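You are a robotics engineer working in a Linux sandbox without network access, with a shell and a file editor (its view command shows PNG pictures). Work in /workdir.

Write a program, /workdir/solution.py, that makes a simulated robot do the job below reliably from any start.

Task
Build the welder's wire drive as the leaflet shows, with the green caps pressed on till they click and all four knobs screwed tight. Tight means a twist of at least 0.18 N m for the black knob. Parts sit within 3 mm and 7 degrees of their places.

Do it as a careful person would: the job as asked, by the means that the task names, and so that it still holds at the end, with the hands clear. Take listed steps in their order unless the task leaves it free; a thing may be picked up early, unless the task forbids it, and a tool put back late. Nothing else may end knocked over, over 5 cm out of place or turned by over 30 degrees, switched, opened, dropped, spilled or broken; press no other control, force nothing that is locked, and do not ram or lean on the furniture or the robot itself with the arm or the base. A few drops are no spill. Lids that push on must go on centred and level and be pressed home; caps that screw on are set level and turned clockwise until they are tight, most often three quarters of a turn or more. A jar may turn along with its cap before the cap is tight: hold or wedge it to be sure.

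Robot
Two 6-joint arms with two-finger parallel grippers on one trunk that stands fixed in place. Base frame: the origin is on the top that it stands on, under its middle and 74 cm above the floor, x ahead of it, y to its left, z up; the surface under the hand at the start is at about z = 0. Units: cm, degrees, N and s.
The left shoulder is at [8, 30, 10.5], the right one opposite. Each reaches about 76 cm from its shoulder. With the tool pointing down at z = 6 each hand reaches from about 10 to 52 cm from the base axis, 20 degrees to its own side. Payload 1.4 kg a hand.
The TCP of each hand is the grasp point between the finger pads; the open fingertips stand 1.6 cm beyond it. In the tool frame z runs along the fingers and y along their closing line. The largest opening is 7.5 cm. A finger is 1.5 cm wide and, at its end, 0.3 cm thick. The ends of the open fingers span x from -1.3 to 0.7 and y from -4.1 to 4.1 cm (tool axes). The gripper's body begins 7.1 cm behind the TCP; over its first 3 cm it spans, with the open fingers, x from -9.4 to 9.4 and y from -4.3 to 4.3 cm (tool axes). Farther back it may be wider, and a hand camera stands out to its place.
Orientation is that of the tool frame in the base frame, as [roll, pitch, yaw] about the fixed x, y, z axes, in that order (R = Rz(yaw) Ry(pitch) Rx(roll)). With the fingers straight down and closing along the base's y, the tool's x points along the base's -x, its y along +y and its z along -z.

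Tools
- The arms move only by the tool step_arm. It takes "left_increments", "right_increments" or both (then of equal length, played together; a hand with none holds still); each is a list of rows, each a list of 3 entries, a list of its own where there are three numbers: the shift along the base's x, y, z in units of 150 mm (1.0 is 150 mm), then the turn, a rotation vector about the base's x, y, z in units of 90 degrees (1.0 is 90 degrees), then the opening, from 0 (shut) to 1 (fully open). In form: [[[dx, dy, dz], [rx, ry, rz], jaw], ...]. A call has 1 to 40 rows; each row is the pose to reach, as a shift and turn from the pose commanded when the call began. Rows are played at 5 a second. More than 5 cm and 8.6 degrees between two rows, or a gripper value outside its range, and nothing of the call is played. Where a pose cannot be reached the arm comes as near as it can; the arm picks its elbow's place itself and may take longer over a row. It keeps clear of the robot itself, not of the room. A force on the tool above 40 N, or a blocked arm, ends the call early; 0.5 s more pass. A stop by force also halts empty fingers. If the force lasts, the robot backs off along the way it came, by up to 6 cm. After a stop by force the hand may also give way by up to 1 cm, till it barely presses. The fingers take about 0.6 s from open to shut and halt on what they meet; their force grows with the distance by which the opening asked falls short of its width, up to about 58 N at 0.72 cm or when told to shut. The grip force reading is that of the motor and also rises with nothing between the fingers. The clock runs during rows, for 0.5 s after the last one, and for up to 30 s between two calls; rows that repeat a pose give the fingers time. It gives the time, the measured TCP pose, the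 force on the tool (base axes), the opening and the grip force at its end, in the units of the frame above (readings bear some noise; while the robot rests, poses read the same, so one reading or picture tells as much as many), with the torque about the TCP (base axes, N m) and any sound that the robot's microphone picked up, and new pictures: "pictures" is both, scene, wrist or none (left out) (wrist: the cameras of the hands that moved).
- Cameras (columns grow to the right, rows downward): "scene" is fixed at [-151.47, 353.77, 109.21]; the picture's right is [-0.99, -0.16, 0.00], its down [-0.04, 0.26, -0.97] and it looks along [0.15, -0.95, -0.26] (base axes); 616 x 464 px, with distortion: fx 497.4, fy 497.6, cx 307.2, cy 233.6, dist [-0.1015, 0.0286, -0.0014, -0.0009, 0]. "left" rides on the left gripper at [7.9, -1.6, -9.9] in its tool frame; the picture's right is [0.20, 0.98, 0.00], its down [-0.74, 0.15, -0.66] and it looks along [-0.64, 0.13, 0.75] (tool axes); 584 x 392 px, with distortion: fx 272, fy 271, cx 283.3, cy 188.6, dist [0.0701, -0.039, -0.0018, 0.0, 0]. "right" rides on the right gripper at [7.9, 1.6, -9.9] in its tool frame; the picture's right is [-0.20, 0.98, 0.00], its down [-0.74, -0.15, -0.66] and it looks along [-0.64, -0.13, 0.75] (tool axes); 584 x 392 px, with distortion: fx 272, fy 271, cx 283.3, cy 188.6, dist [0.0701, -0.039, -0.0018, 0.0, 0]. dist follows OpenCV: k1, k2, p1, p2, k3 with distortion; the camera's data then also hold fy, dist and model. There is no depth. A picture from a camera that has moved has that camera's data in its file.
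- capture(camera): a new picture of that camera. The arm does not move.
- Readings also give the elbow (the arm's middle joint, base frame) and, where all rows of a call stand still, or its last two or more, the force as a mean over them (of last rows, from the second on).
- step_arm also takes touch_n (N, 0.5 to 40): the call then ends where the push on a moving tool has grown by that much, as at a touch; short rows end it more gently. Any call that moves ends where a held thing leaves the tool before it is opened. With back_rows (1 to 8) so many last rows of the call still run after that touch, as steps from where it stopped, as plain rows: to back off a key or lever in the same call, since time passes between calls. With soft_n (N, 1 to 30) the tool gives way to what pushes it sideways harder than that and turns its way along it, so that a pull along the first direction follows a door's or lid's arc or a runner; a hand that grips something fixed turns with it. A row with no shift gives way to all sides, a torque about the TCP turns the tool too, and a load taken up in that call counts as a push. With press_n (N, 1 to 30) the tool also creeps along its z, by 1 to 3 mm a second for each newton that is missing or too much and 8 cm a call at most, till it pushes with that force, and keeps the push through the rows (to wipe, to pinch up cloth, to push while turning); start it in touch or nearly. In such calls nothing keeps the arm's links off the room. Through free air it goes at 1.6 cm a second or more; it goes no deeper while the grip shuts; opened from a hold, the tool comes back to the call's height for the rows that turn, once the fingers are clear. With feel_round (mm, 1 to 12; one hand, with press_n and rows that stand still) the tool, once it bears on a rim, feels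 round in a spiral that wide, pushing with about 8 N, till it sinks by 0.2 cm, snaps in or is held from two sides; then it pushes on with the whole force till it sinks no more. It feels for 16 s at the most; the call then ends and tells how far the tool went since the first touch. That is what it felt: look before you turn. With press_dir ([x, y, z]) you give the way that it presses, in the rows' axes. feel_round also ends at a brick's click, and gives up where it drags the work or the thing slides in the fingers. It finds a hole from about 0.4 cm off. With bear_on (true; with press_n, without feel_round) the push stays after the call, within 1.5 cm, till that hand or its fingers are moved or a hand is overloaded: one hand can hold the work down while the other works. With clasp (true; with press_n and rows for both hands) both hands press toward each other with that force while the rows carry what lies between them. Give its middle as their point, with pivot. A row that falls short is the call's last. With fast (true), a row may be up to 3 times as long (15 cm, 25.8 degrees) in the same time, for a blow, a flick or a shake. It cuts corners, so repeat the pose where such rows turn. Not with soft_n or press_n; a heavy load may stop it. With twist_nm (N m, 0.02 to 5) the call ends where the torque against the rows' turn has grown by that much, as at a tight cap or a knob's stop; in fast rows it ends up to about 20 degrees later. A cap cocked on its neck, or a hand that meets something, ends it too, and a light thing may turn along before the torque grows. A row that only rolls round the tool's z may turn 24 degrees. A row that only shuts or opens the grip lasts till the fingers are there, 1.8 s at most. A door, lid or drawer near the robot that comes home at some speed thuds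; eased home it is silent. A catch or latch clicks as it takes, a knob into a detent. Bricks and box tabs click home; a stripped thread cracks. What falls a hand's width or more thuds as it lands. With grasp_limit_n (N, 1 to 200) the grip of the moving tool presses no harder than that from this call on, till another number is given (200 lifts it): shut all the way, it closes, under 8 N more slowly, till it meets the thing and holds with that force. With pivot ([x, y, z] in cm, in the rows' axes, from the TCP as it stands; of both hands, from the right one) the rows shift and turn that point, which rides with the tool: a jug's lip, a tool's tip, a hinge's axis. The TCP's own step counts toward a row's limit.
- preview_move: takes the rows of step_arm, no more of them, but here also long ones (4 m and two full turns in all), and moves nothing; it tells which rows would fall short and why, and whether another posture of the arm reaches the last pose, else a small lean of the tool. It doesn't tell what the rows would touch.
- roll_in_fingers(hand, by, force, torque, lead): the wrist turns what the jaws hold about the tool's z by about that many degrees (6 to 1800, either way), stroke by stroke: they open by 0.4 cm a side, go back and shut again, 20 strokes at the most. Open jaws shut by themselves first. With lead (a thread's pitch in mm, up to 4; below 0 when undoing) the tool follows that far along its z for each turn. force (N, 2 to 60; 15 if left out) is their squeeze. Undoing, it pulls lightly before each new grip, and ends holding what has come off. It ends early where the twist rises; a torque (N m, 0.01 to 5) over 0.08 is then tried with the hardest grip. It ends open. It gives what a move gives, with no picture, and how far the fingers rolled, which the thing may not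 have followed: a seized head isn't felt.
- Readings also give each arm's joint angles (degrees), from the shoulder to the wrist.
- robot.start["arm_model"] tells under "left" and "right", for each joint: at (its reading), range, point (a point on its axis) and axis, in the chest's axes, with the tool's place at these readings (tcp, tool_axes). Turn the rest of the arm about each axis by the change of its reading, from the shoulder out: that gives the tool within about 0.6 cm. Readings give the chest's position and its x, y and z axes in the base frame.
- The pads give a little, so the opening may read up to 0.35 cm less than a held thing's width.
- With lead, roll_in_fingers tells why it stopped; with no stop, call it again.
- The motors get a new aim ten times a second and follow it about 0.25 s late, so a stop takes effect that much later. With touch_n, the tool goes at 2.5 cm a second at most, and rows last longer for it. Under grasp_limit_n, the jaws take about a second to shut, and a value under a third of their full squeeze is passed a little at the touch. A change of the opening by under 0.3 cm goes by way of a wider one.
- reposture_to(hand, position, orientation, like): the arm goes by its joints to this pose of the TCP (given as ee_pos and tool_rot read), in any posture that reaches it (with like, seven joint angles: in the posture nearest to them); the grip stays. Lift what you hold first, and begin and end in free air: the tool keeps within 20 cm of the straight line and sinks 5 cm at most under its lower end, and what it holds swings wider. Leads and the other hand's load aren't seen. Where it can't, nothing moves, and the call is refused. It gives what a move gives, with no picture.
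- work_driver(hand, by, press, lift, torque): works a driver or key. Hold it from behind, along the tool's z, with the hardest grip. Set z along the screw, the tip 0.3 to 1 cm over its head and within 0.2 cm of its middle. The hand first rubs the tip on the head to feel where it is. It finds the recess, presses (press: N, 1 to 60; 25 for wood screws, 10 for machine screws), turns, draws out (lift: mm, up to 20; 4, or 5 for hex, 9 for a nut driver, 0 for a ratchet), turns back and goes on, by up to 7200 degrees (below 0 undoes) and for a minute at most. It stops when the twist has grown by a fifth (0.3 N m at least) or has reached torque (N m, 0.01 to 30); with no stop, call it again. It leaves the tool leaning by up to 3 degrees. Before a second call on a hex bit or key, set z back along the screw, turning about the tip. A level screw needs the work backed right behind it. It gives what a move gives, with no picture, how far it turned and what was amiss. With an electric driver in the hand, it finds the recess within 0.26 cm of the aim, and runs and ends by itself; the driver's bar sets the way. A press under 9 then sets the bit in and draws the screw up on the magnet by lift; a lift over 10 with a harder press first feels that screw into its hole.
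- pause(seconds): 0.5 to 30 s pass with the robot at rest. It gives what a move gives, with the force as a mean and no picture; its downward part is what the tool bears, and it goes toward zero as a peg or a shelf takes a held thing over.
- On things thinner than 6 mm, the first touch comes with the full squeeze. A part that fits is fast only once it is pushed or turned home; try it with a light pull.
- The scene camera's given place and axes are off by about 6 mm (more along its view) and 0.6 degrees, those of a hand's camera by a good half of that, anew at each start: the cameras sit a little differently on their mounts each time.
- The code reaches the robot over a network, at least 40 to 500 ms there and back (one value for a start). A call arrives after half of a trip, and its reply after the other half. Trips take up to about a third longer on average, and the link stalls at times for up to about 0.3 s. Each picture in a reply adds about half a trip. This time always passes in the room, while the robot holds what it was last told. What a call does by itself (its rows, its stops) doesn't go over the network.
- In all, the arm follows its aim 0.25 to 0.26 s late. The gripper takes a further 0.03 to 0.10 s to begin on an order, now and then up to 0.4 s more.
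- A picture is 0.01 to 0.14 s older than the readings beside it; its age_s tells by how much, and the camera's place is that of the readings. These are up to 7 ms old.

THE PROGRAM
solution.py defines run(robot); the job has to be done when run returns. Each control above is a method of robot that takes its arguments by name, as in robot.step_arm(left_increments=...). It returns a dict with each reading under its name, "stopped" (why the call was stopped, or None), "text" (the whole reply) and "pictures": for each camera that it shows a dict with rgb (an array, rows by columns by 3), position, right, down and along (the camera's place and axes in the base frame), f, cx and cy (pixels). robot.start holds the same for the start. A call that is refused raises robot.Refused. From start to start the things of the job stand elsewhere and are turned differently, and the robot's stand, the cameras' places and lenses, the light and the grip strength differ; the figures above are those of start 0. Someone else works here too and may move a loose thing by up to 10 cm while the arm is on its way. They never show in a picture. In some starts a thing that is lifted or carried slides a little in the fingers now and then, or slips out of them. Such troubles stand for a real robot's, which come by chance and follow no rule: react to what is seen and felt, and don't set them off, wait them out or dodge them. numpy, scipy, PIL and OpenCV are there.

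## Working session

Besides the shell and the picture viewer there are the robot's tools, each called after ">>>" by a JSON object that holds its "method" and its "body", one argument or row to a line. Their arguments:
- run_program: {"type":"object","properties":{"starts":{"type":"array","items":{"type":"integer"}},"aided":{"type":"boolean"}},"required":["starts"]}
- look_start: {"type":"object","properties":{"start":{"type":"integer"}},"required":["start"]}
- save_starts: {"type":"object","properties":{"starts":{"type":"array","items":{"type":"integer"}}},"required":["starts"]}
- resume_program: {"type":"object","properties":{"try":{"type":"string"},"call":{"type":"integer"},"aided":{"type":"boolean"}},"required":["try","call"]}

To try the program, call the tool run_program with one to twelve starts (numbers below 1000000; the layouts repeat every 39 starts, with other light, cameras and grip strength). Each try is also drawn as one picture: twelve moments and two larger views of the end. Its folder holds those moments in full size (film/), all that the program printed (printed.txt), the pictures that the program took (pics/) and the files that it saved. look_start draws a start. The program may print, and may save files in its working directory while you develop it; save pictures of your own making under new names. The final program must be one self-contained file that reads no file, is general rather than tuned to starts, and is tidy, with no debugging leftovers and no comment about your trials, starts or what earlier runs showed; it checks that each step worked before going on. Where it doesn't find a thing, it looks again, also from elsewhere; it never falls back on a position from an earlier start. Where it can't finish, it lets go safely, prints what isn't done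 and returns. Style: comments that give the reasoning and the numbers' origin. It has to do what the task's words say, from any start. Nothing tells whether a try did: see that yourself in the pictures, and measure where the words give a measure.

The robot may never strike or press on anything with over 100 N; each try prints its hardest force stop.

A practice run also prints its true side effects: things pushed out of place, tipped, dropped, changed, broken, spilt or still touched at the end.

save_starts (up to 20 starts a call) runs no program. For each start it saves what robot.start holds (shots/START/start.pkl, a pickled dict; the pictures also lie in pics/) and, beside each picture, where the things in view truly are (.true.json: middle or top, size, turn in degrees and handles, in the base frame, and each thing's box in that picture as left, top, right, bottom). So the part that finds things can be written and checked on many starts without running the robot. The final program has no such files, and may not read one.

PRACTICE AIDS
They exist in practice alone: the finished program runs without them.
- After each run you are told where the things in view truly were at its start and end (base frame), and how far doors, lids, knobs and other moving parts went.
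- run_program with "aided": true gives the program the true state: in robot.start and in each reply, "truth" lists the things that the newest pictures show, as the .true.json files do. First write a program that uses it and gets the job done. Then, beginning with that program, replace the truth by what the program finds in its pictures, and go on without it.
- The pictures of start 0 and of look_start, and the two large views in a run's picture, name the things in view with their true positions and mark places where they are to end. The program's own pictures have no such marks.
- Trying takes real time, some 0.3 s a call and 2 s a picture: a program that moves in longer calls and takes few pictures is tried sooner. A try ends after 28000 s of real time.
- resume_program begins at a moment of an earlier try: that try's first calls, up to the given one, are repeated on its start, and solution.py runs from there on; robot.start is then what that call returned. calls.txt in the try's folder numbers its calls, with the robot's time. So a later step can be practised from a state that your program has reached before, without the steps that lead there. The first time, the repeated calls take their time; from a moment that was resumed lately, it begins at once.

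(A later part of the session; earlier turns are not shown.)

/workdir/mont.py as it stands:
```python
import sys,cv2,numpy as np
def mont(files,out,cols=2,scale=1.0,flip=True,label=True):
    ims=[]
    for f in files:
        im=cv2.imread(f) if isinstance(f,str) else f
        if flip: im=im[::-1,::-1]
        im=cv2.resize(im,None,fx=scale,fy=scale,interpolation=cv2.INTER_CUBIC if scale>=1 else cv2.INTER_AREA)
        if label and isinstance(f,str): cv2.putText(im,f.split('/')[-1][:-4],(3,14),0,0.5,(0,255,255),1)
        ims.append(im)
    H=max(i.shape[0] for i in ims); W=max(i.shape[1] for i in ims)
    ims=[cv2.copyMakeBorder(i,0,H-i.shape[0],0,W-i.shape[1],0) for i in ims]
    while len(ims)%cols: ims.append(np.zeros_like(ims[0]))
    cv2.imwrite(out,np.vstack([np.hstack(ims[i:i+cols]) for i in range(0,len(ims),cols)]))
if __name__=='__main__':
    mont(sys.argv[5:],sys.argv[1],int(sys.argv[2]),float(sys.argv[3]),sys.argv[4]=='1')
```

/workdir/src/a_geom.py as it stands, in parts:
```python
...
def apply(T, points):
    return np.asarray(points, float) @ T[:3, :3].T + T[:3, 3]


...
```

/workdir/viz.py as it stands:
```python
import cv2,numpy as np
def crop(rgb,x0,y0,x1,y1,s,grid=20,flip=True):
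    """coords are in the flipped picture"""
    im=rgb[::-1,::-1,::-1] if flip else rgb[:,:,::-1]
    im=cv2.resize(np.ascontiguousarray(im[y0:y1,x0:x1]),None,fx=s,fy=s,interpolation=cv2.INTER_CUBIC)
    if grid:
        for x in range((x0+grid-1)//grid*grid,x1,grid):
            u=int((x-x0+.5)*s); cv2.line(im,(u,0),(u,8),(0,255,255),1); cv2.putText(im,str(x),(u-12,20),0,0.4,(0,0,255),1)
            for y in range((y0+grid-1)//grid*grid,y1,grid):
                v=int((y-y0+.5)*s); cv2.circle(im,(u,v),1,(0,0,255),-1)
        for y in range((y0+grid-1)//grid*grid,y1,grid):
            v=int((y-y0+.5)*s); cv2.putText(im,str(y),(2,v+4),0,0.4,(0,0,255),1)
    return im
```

```bash
cd /workdir; cat solution.py | tail -120; cat lst.py lst2.py
```

```text
            result.append(T)
        return result

    def forward(self, q):
        return self.frames(q)[-1] @ self.tool

    def inverse(self, T):
        """Joint angles for the tool pose T (limits unchecked), or None if it is too far."""
        z = T[:3, 2]
        wrist = apply(T, self.wrist) - self.base
        reach = np.hypot(wrist[0], wrist[1])
        c, s = wrist[:2] / max(reach, 1e-9)
        pitch = np.angle(complex(z[0] * c + z[1] * s, z[2])) - self.slope
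        upper, fore, last = self.links
        aim = complex(reach, wrist[2]) - last * np.exp(1j * pitch) - self.shoulder
        bend = (abs(upper) ** 2 + abs(aim) ** 2 - abs(fore) ** 2) / (2 * abs(upper) * abs(aim))
        if abs(bend) > 0.995:
            return None
        elbow = abs(upper) * np.exp(1j * (np.angle(aim) + np.arccos(bend)))
        lifts = np.degrees([0, np.angle(elbow / upper), np.angle((aim - elbow) / fore), pitch])
        q = self.at.copy()
        q[0] += wrap(heading(wrist) - self.azimuth) * self.axes[0, 2]
        q[1:4] -= wrap(np.diff(lifts))
        side = np.degrees(np.arcsin(np.clip(z[1] * c - z[0] * s, -1, 1)))
        q[4] += (side - self.side) * np.sign(np.cross(self.axes[4], self.tool[:3, 2]) @ self.axes[1])
        rest = self.forward(q)[:3, :3].T @ T[:3, 0]
        q[5] += heading(rest) * np.sign(self.axes[5] @ self.tool[:3, 2])
        return q

    def margin(self, q):
        """Degrees left to the nearest joint limit; far below 0 for no solution."""
        if q is None:
            return -90.0
        return float(np.minimum(q - self.range[:, 0], self.range[:, 1] - q).min())
import pickle, time
class Bot:
    def __init__(s,robot):
        s.r=robot; s.last=d=robot.start; s.jaw={'left':1.,'right':1.}; s.log=[]; s.shots=[]
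        chest=pose(np.array(d['chest axes']).T,d['chest position'])
        s.k={h:Kinematics(d['arm_model'][h],chest) for h in ('left','right')}
        s.cmd={h:s.pose(h) for h in s.k}
    def pose(s,h):
        return pose(Rotation.from_euler('xyz',s.last[h+'_tool_rot'],degrees=True).as_matrix(),s.last[h+'_ee_pos'])
    def q(s,h): return np.array(s.last[h+'_joint angles'])[Kinematics.USED]
    def rec(s,h,tag):
        s.log.append(dict(h=h,tag=tag,cmd=s.cmd[h].copy(),qc=s.k[h].inverse(s.cmd[h]),T=s.pose(h),q=s.q(h),F=np.array(s.last[h+'_wrist_force']),M=np.array(s.last[h+'_torque']),text=s.last['text'],stopped=s.last['stopped'],t=s.last['time'],w=s.last[h+'_width'],real=time.time()))
    def repost(s,h,T,tag='rep'):
        s.last=s.r.reposture_to(hand=h,position=list(T[:3,3]),orientation=list(Rotation.from_matrix(T[:3,:3]).as_euler('xyz',degrees=True)))
        s.cmd[h]=T; s.rec(h,tag)
    def rows(s,h,Ts,jaw=None,tag='',**kw):
        if jaw is not None: s.jaw[h]=jaw
        for i in range(0,len(Ts),40):
            C=s.cmd[h]
            rows=[[list((T[:3,3]-C[:3,3])/15),list(rotvec(T[:3,:3]@C[:3,:3].T)/90),s.jaw[h]] for T in Ts[i:i+40]]
            s.last=s.r.step_arm(**{h+'_increments':rows},**kw)
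            s.cmd[h]=Ts[i:i+40][-1]; s.rec(h,tag)
            if s.last['stopped'] or 'reach' in s.last['text']: print(tag,s.last['stopped'],[l for l in s.last['text'].split('\n') if 'reach' in l]); s.cmd[h]=s.pose(h); return
    def line(s,h,T,step=3,**kw):
        d,a=gap(T,s.cmd[h]); n=int(max(d/step,a/8))+1
        s.rows(h,[blend(s.cmd[h],T,k/n) for k in range(1,n+1)],**kw)
    def joint(s,h,T,**kw):
        k=s.k[h]; q0=k.inverse(s.cmd[h]); q1=k.inverse(T)
        if k.margin(q1)<0.5: print('unreachable',T[:3,3],q1); return False
        P=[k.forward(q0+(q1-q0)*u) for u in np.linspace(0,1,21)]
        n=int(20*max(max(gap(a,b)[0]/4,gap(a,b)[1]/7.5) for a,b in zip(P,P[1:])))+1
        s.rows(h,[k.forward(q0+(q1-q0)*i/n) for i in range(1,n+1)]+[T],**kw); return True
    def shot(s,h,tag=''):
        t=time.time()
        o=s.r.capture(camera=h); s.shots.append(dict(h=h,tag=tag,T=s.pose(h),q=s.q(h),w=s.last[h+'_width'],pic=o['pictures'][h],truth=o.get('truth'),dt=time.time()-t))
    def save(s): pickle.dump((s.log,s.shots,{k:v for k,v in s.r.start.items() if k!='pictures'}),open('log.pkl','wb'))
def run(robot):
    b=Bot(robot); h='right'; k=b.k[h]; kl=b.k['left']
    def tool(h,p,tilt,roll):
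        az=heading(np.array(p)-b.k[h].base); return pose(rot(Z,az)@rot(Y,-tilt)@DOWN@rot(Z,roll),p)
    try:
        things={}
        b.repost(h,pose(rot(Y,-10)@DOWN,[38,-30,17])); b.repost('left',pose(rot(Y,-10)@DOWN,[38,30,17]))
        for p in ([22,-58,16],[26,-8,16]):
            b.joint(h,tool(h,p,3,0)); b.shot(h,'look')
            for t in b.shots[-1]['truth']: things[(t['name'],tuple(t['centre']))]=t
        for t in robot.start['truth']: things[(t['name'],tuple(t['centre']))]=t
        P=np.array([30,-13,14.])
        def leftview(roll,off=(5,-1,-1),tilt=85):
            T=tool('left',P,tilt,roll); return shifted(T,-T[:3,:3]@np.array(off,float))
        away=tool('left',[40,14,24],60,90)
        b.joint(h,tool(h,P,0,0)); b.joint('left',away,jaw=0)
        # the bare gripper
        b.joint(h,tool(h,P,0,0),jaw=0.5)
        b.joint('left',shifted(leftview(90,(9,-1,6),70),[0,0,4]))
        for r in (-110,-70,-20,30,70,110):
            b.joint(h,tool(h,P,0,r)); b.shot('left','grip'); b.shots[-1]['other']=(b.pose(h),b.last[h+'_width'])
        b.joint('left',away)
        done=set()
        for key,t in sorted(things.items(),key=lambda kt:abs(norm(np.array(kt[1]['centre'])-k.base)-28)):
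            n=t['name']; c=np.array(t['centre'])
            if n in done or n.split()[-1] not in ('gear','knob','cap','guide','pinion','arm','roller','tensioner') or t['tilt']>5: continue
            yaw=t['yaw']+(90 if 'tens' in n else 0) if n.split()[-1] in ('guide','arm','tensioner') else heading(c-k.base)
            az=heading(c-k.base); yaw=az+wrap(yaw-az,180)
            tip=np.array([c[0],c[1],t['foot_top_z'][0]+(0.5 if 'guide' in n else 0.2)])
            for tilt in (0,5,10,15,20,25,30,35):
                R=rot(rot(Z,az)@Y,-tilt)@rot(Z,yaw)@DOWN; G=pose(R,tip-1.6*R[:,2])
                if k.margin(k.inverse(shifted(G,[0,0,4])))>2: break
            else: continue
            jw=min(1,(min(t['size'][:2])+3)/7.5)
            done.add(n); print(n,c,tilt)
            up=pose(rot(rot(Z,az)@Y,-12)@R,G[:3,3]+[0,0,11]-3*unit(c-k.base))
            if not b.joint(h,up,jaw=jw): continue
            b.line(h,shifted(G,[0,0,4])); b.shot(h,n+' above')
            b.line(h,G,step=1,touch_n=10); 
            if b.last['stopped']: b.cmd[h]=b.pose(h)
            b.shot(h,n+' at')
            b.rows(h,[b.cmd[h]]*2,jaw=0,grasp_limit_n=25); print(b.last[h+'_width'],b.last[h+'_finger_force'],b.pose(h)[:3,3]-G[:3,3]); G=b.cmd[h]
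            b.line(h,shifted(G,[0,0,4])); b.line(h,up)
            b.joint(h,tool(h,P,0,0)); b.shot(h,n+' held')
            b.joint('left',leftview(90,(6,-1,6),75)); b.joint('left',leftview(90,(6,-1,0.5)))
            for tl,r in ((0,-60),(0,-10),(0,40),(50,0)):
                b.joint(h,tool(h,P,tl,r)); b.shot('left',n+' side'); b.shots[-1]['other']=(b.pose(h),b.last[h+'_width'])
            b.joint(h,tool(h,P,0,0)); b.joint('left',leftview(90,(6,-1,6),75)); b.joint('left',away)
            b.joint(h,up); b.line(h,shifted(G,[0,0,4])); b.line(h,shifted(G,[0,0,.1]),step=1); b.rows(h,[b.cmd[h]]*2,jaw=jw); b.line(h,shifted(G,[0,0,4])); b.line(h,up)
    finally: b.save()
import json,sys,glob
for s in map(int,sys.argv[1:]):
    seen={}
    for c in ['scene','left','right']:
        for t in json.load(open(f'shots/{s}/pics/000_{c}.true.json'))['things']:
            seen[(t['name'],tuple(t.get('centre',t.get('top'))))]=t
    print('---',s,len(seen))
    for k in sorted(seen):
        t=dict(seen[k]); t.pop('box',None); n=t.pop('name')
        print(' ',n,*t.values())
import json,sys,glob,collections,os
by=collections.defaultdict(list)
for s in range(40):
    if not os.path.exists(f'shots/{s}'): continue
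    seen={}
    for c in ['scene','left','right']:
        for t in json.load(open(f'shots/{s}/pics/000_{c}.true.json'))['things']:
            seen[(t['name'],tuple(t.get('centre',t.get('top'))))]=t
    for k,t in seen.items(): by[k[0]].append((s,t))
for n in sorted(by):
    print('==',n,by[n][0][1].get('size'))
    print('; '.join(f"{s}:{t['centre'][0]},{t['centre'][1]},{t['centre'][2]} y{t.get('yaw',0):.0f} t{t.get('tilt')}" for s,t in by[n]))
```

```bash
cd /workdir; ls runs/004_start2/pics | head -50; ls start0/pics; python -c "
import pickle,cv2
from mont import mont
log,shots,start=pickle.load(open('runs/005_start12/log.pkl','rb'))
mont([s['pic']['rgb'][:,:,::-1] for s in shots[:12]],'pics/m.png',3,1.0,True)
"
```

```text
000_left.json
000_left.png
000_right.json
000_right.png
000_scene.json
000_scene.png
002_right.json
002_right.png
004_right.json
004_right.png
007_right.json
007_right.png
009_right.json
009_right.png
011_right.json
011_right.png
014_right.json
014_right.png
016_right.json
016_right.png
018_right.json
018_right.png
022_right.json
022_right.png
024_right.json
024_right.png
026_right.json
026_right.png
029_right.json
029_right.png
031_right.json
031_right.png
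033_right.json
033_right.png
035_right.json
035_right.png
000_left.json
000_left.png
000_right.json
000_right.png
000_scene.json
000_scene.png
```

View /workdir/pics/m.png

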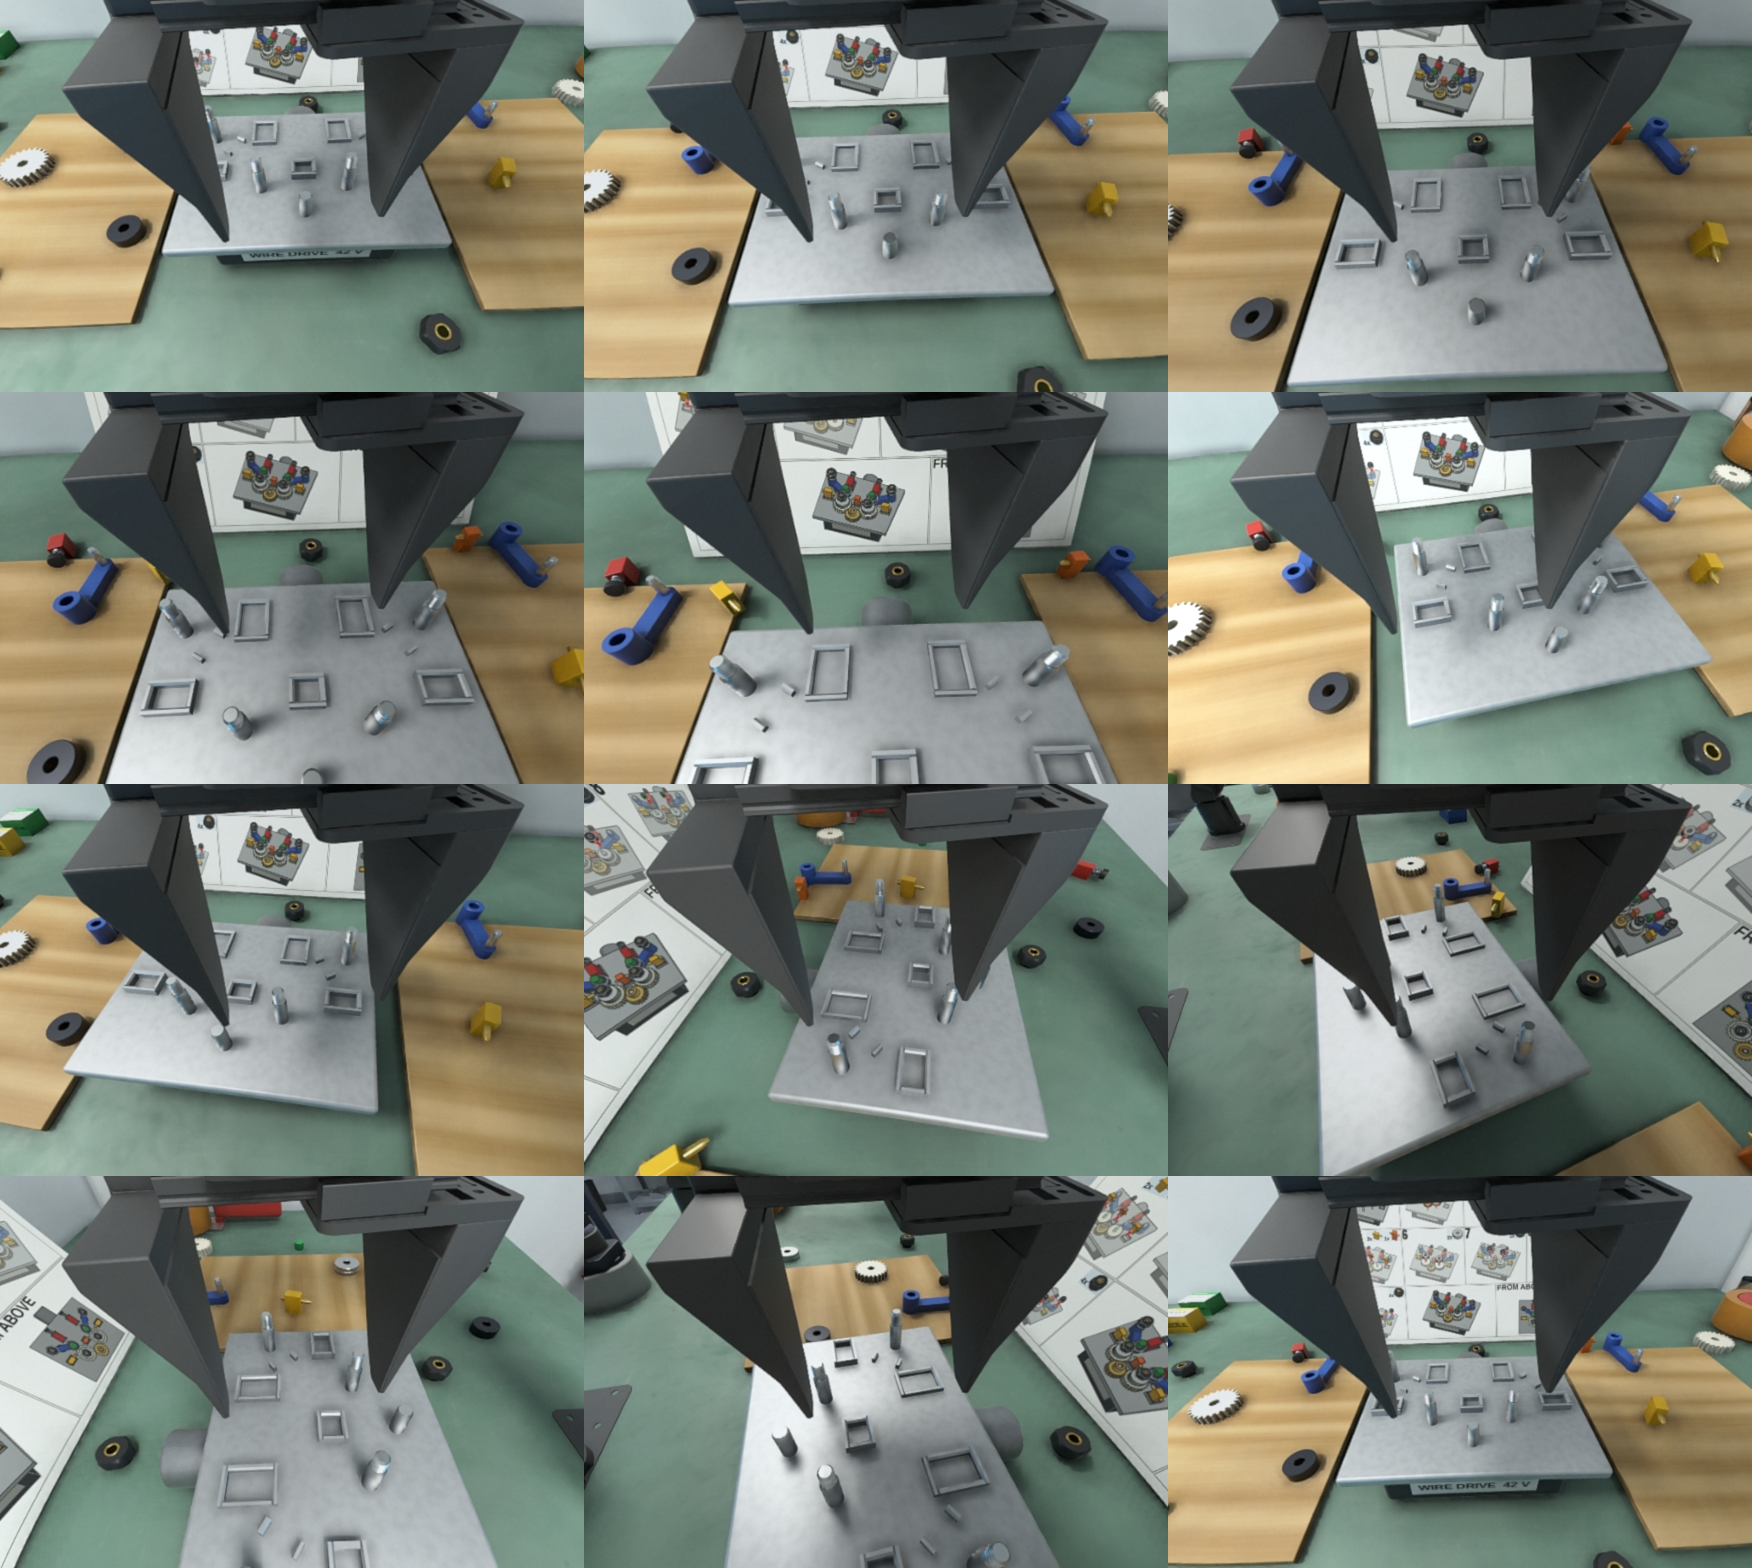

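```bash
cd /workdir; python mont.py pics/m.png 4 0.7 1 runs/004_start2/pics/0[0-3]?_right.png
```

```text
(no output)
```

View /workdir/pics/m.png

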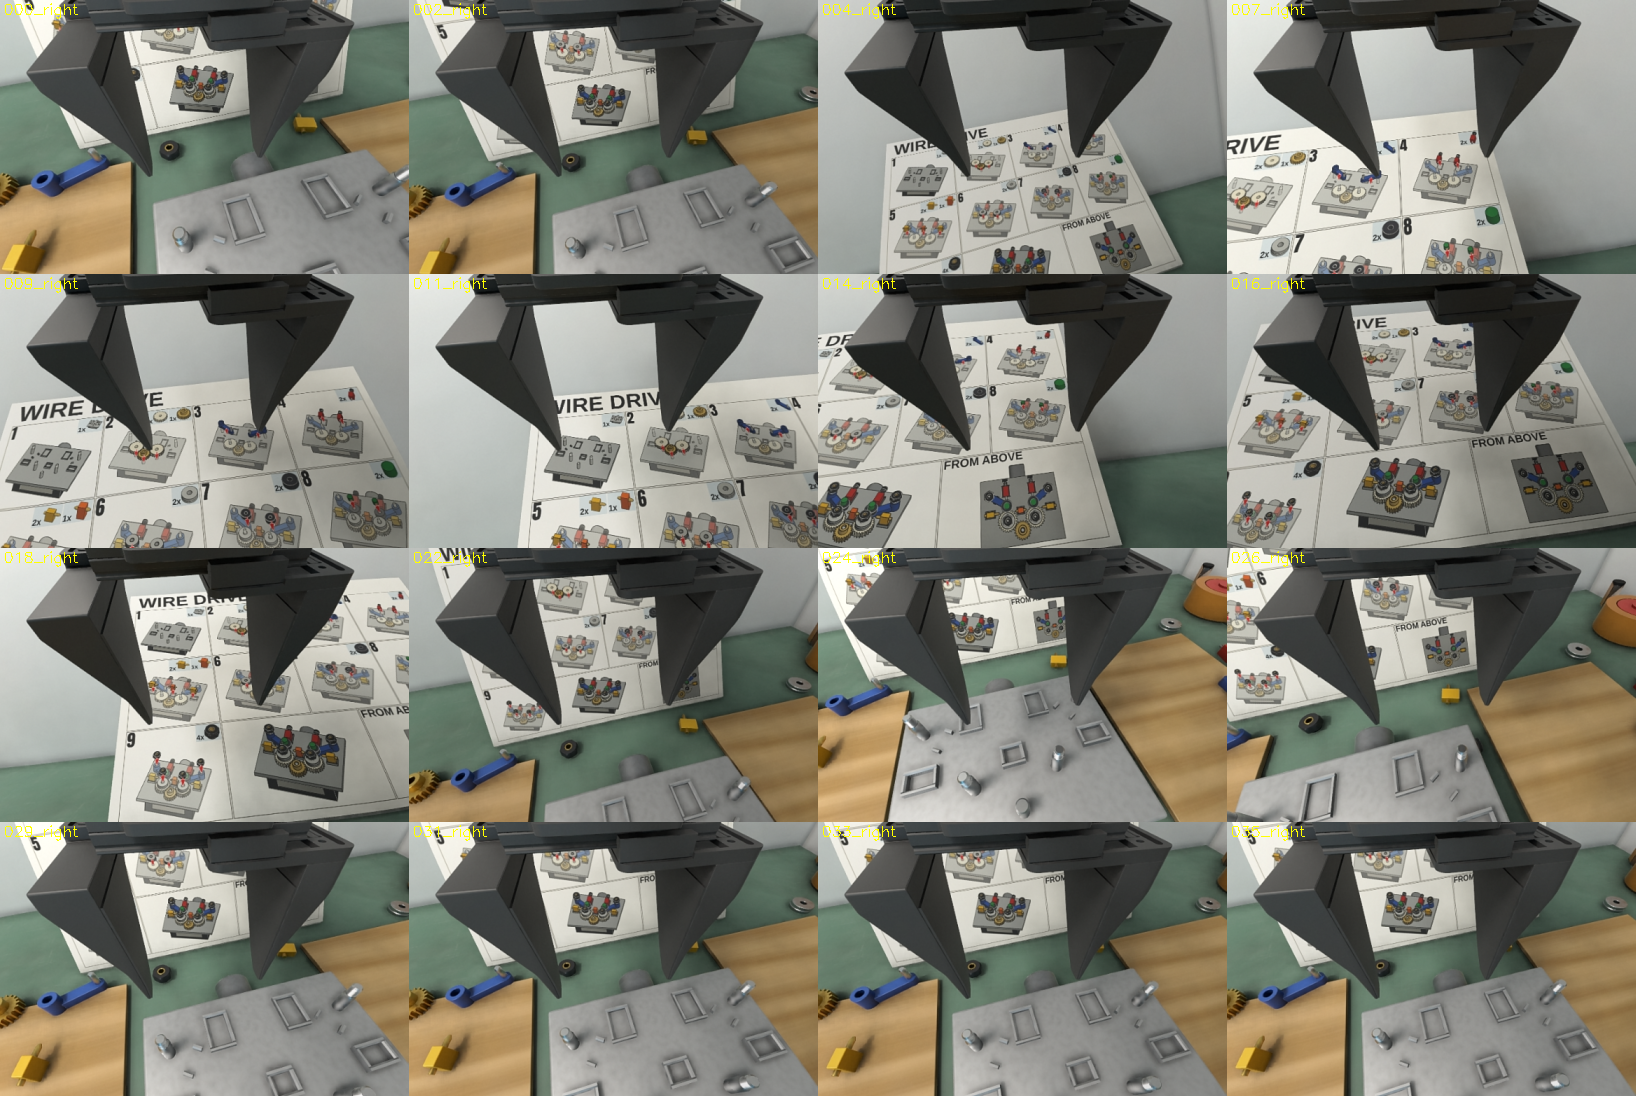

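```bash
cd /workdir; python -c "
import cv2,numpy as np
from viz import crop
a=cv2.imread('runs/004_start2/pics/014_right.png')[:,:,::-1]
b=cv2.imread('runs/004_start2/pics/016_right.png')[:,:,::-1]
A=crop(a,215,262,365,392,6,0); B=crop(b,165,250,325,380,6,0)
cv2.imwrite('pics/m.png',np.hstack([A,B]))
"
```

```text
(no output)
```

View /workdir/pics/m.png

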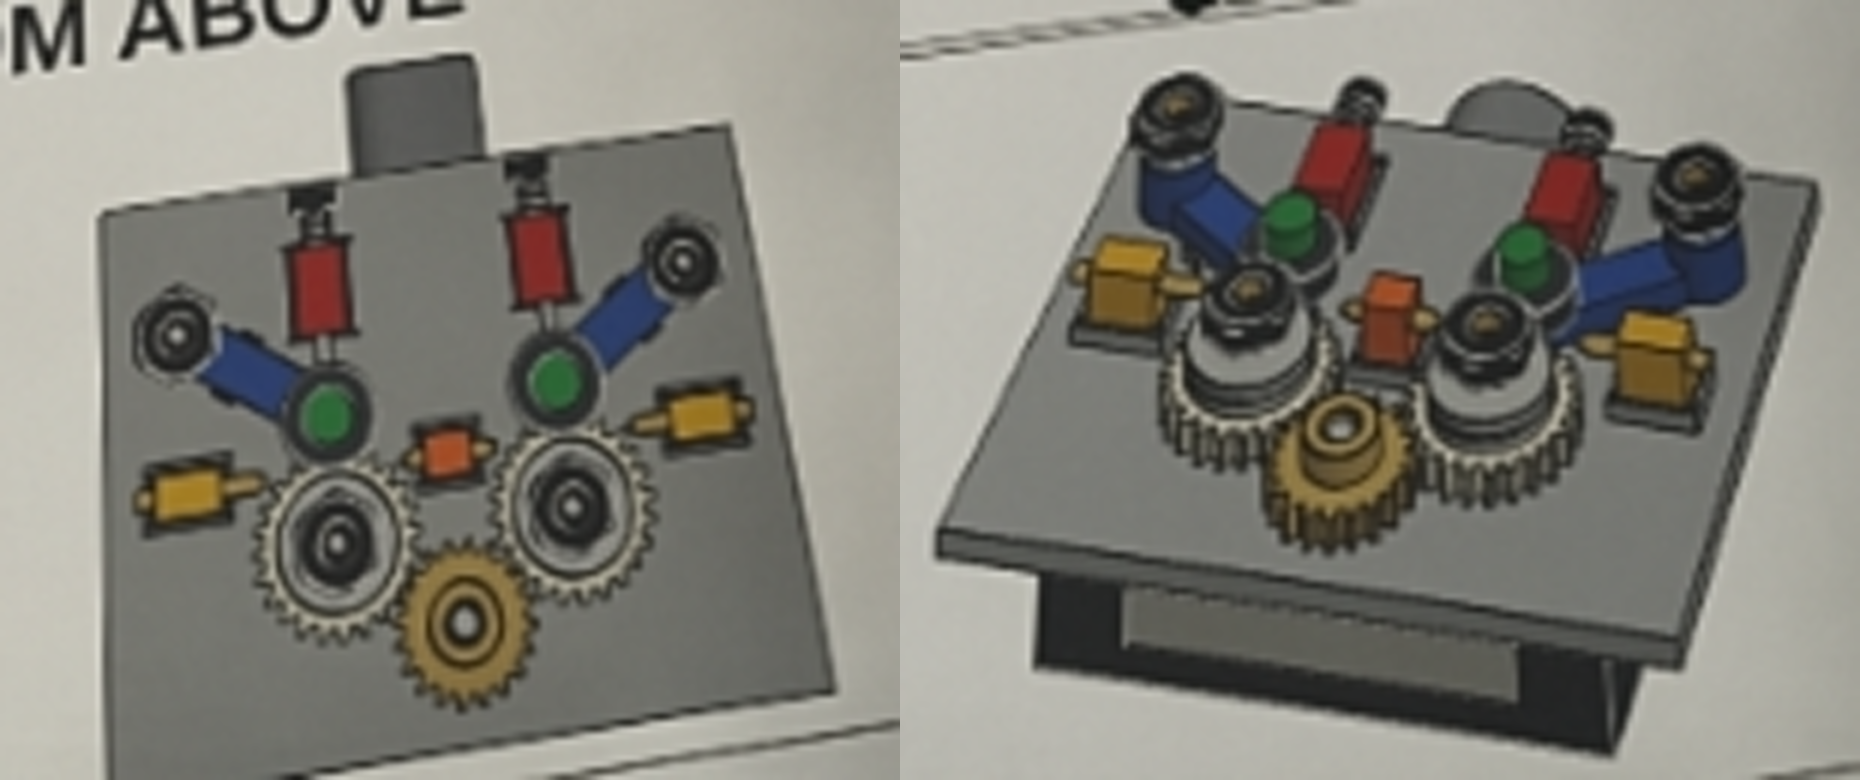

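```bash
cd /workdir; python -c "
import pickle,cv2
from mont import mont
from viz import crop
log,shots,start=pickle.load(open('runs/007_start12/log.pkl','rb'))
ims=[]
for i in (8,15,22,29,36,43,50,57,64):
    for j in (0,1,2): ims.append(crop(shots[i+j]['pic']['rgb'],200,110,400,300,1.5,0))
mont(ims,'pics/m.png',6,1.0,False)
"
```

```text
(no output)
```

View /workdir/pics/m.png

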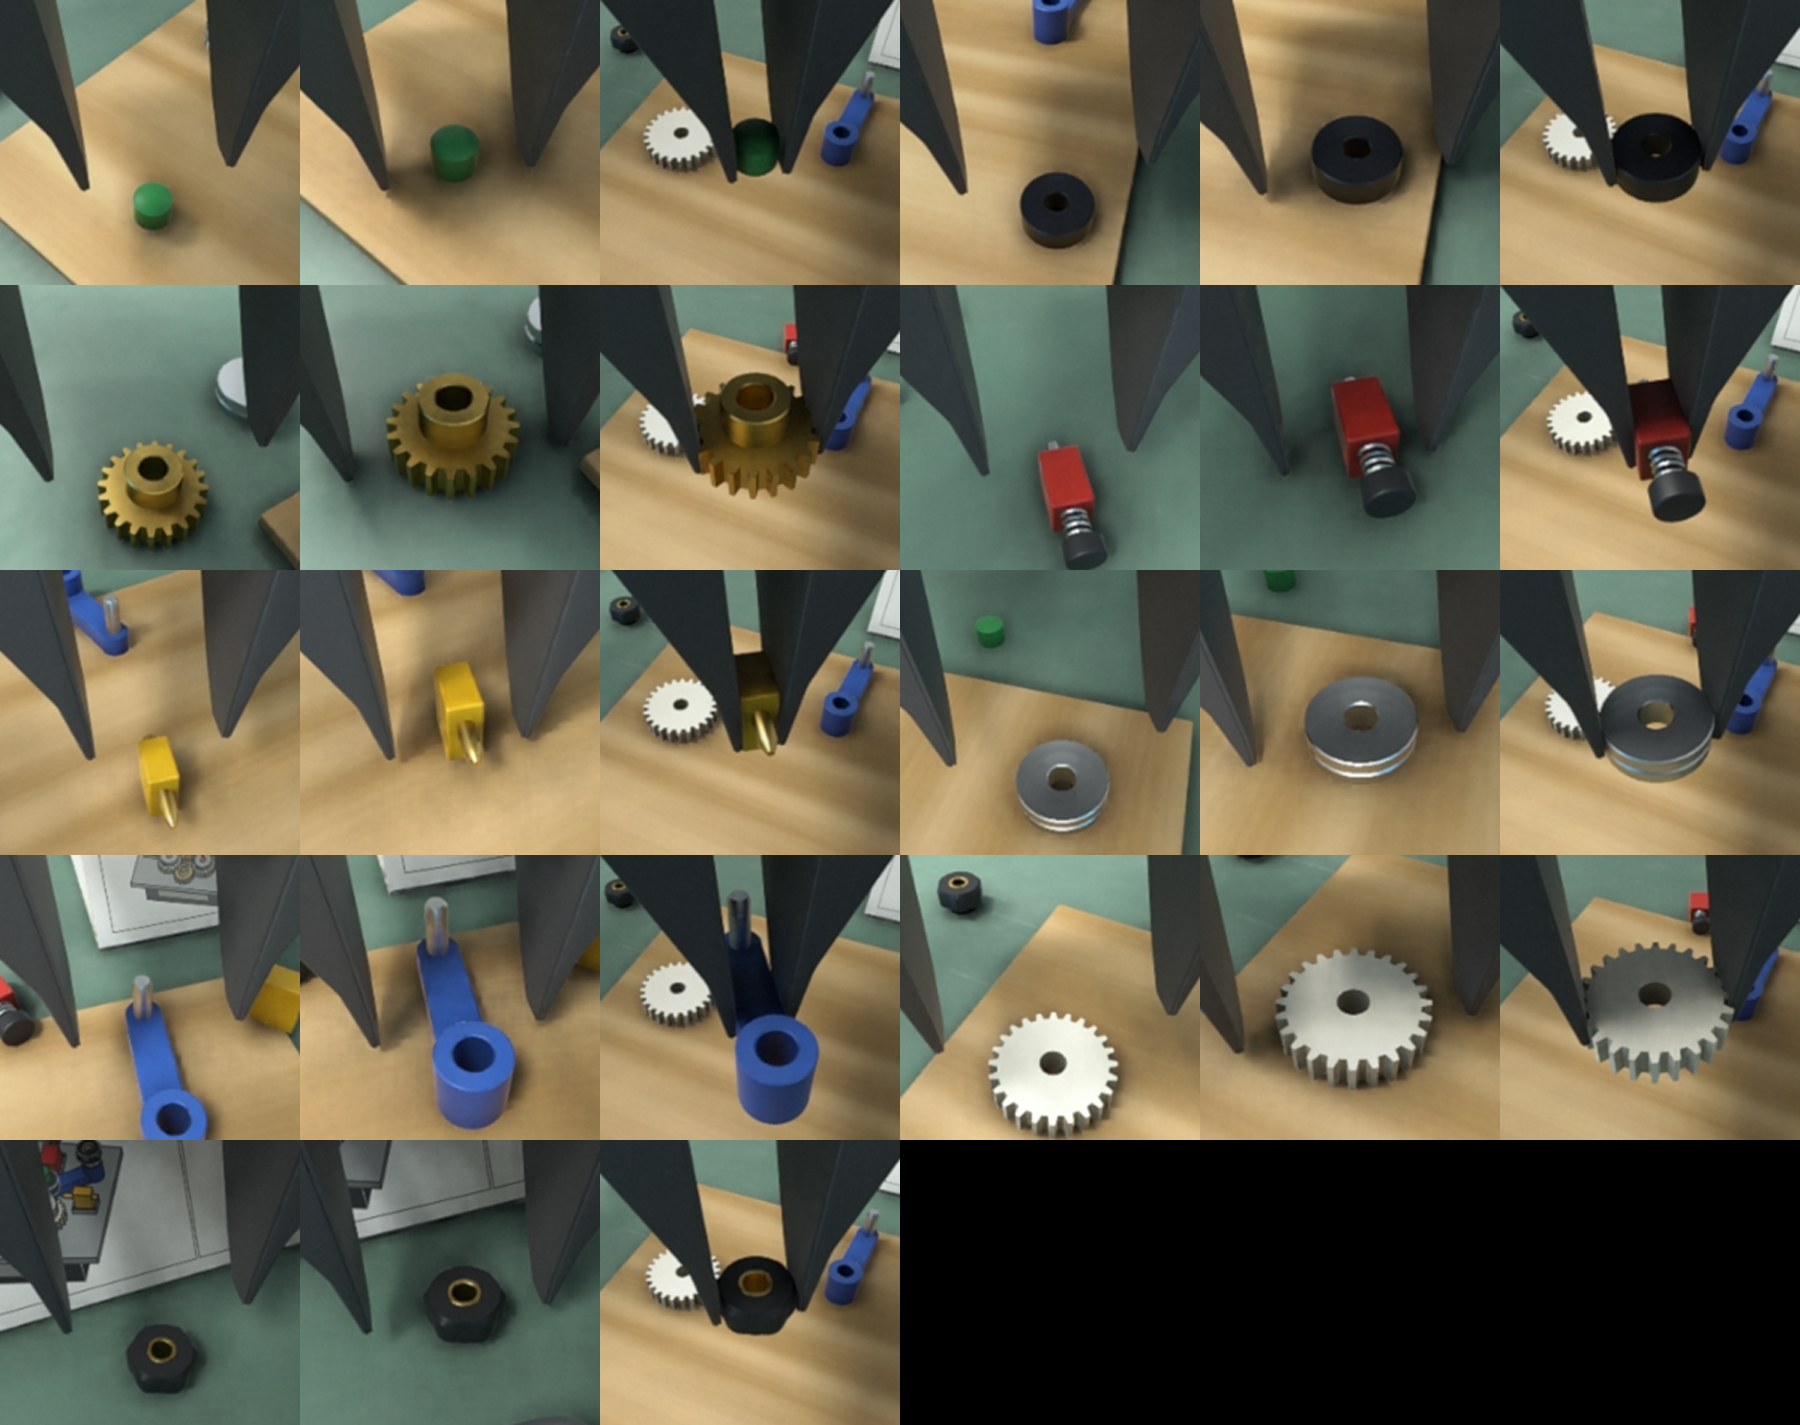

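```bash
cd /workdir; cat > t3.py <<'E'
exec(open('src/a_geom.py').read())
import pickle
from mont import mont
from viz import crop
log,shots,start=pickle.load(open('runs/007_start12/log.pkl','rb'))
ims=[]
for i in (8,15,22,29,36,43,50,57,64):
    for j in (3,4,5,6):
        s=shots[i+j]; p=s['pic']; T=s['other'][0]; P=apply(T,[0,0,0.8])-np.array(p['position']); 
        u=p['f']*(P@p['right'])/(P@p['along'])+p['cx']; v=p['f']*(P@p['down'])/(P@p['along'])+p['cy']
        u=int(583-u); v=int(391-v)
        im=np.pad(p['rgb'],((150,150),(150,150),(0,0)))
        ims.append(np.ascontiguousarray(np.rot90(crop(im,u+70,v+70,u+230,v+230,1.8,0),-1)))
mont(ims,'pics/m.png',6,1.0,False)
E
python t3.py
```

```text
(no output)
```

View /workdir/pics/m.png

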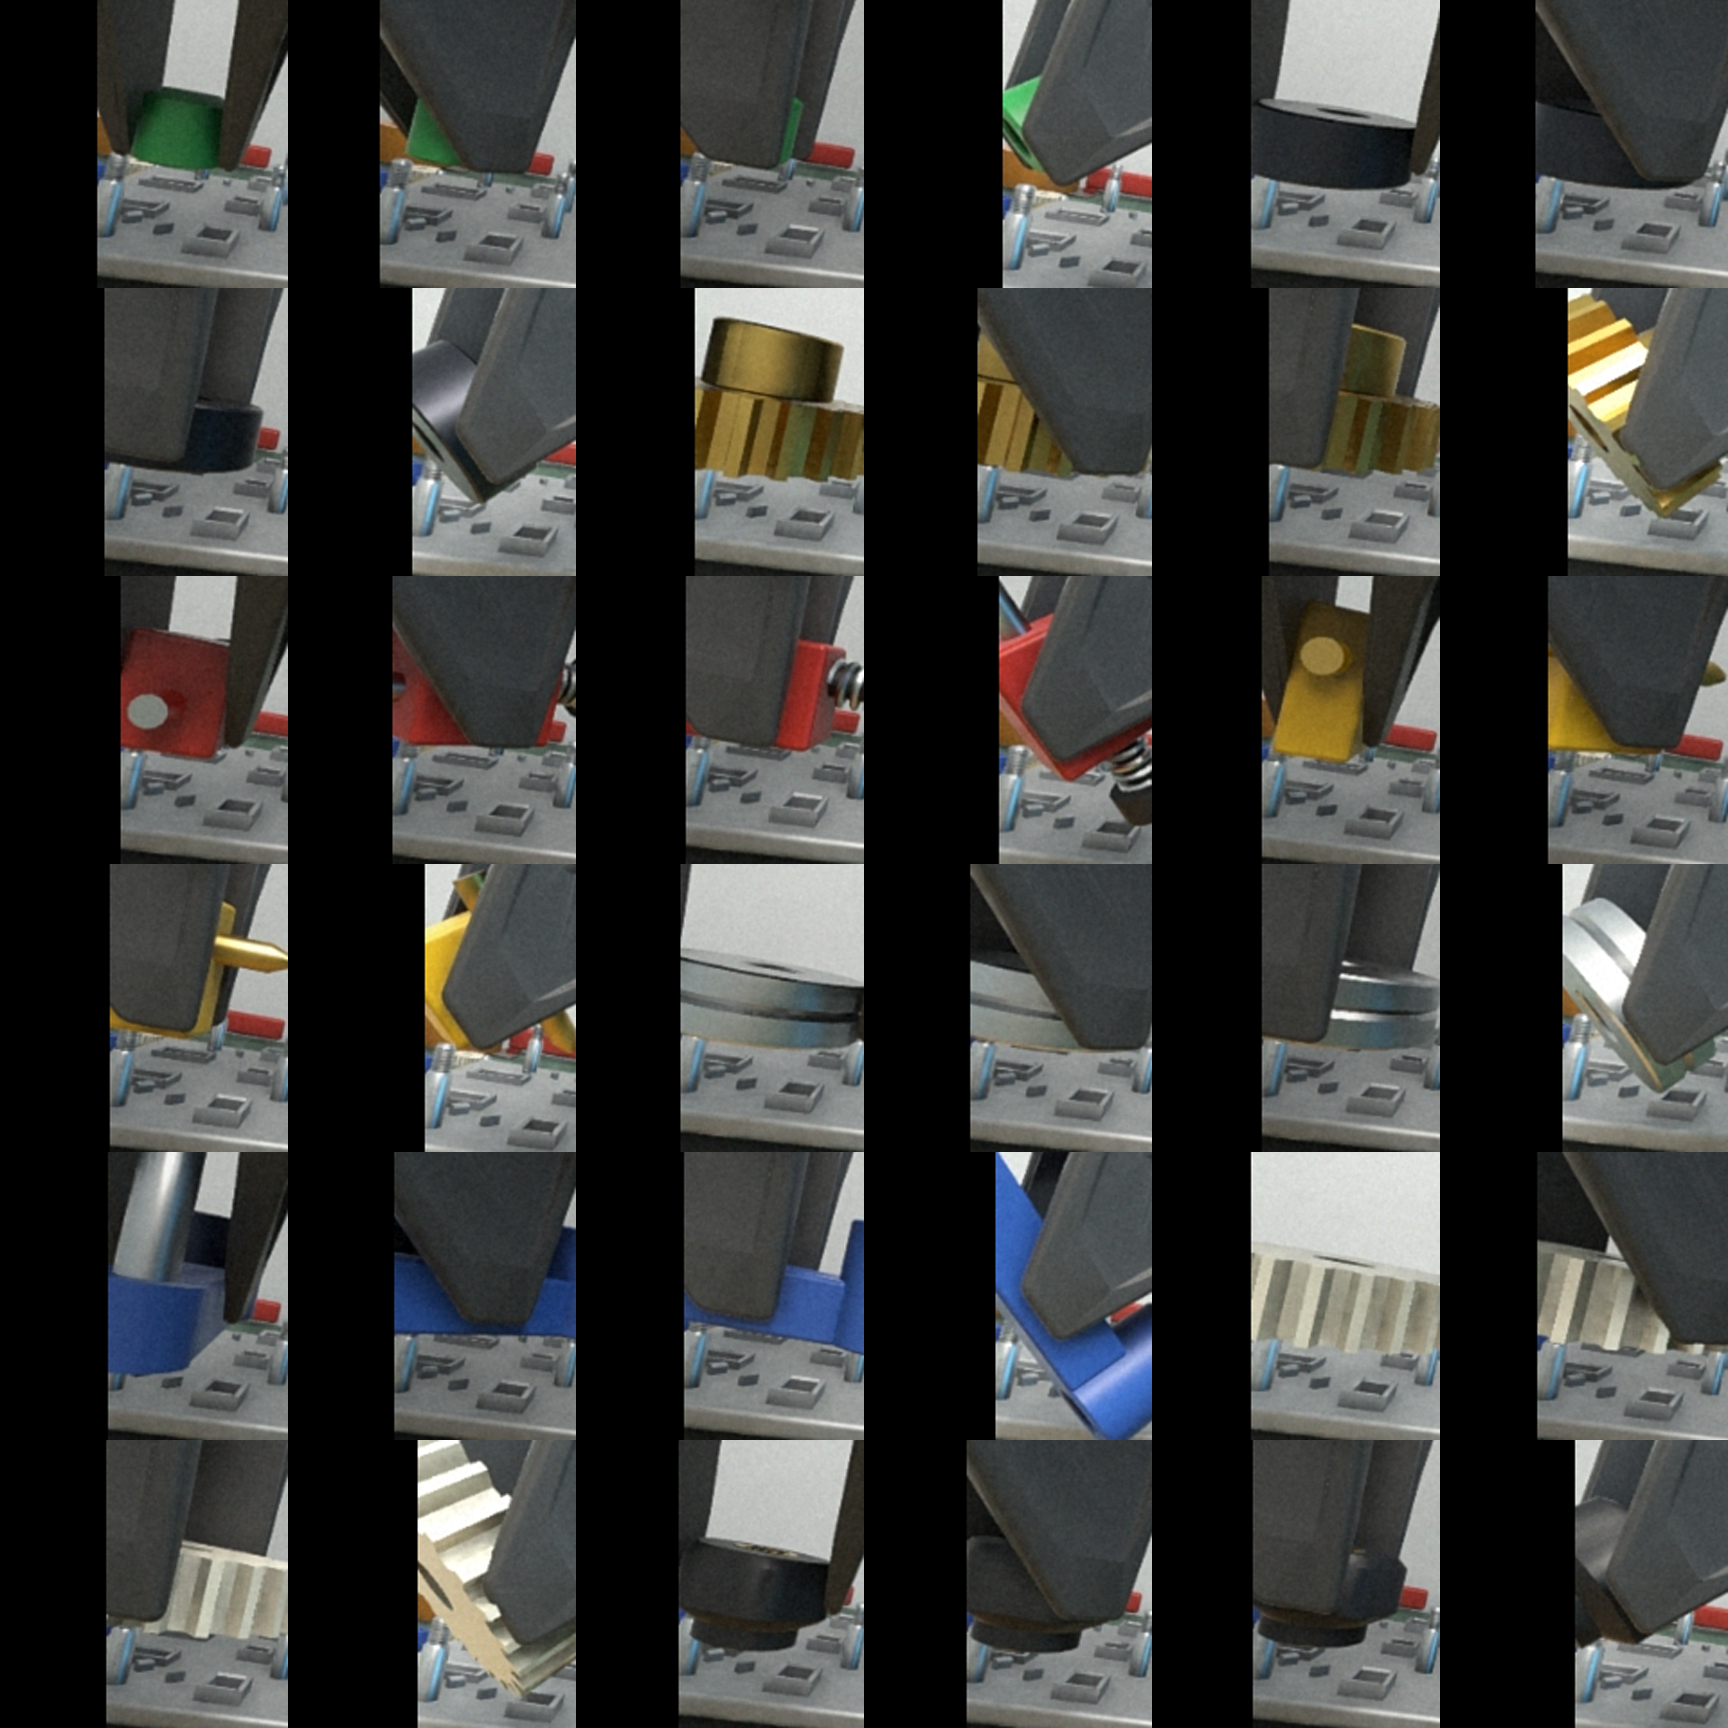

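```bash
cd /workdir; python -c "
import pickle,cv2,numpy as np
from mont import mont
log,shots,start=pickle.load(open('runs/007_start12/log.pkl','rb'))
mont([np.ascontiguousarray(np.rot90((255*(s['pic']['rgb'][:,:,::-1]/255.)**0.7).astype('uint8'),1)) for s in shots[2:8]],'pics/m.png',3,1.2,False)
"
```

```text
(no output)
```

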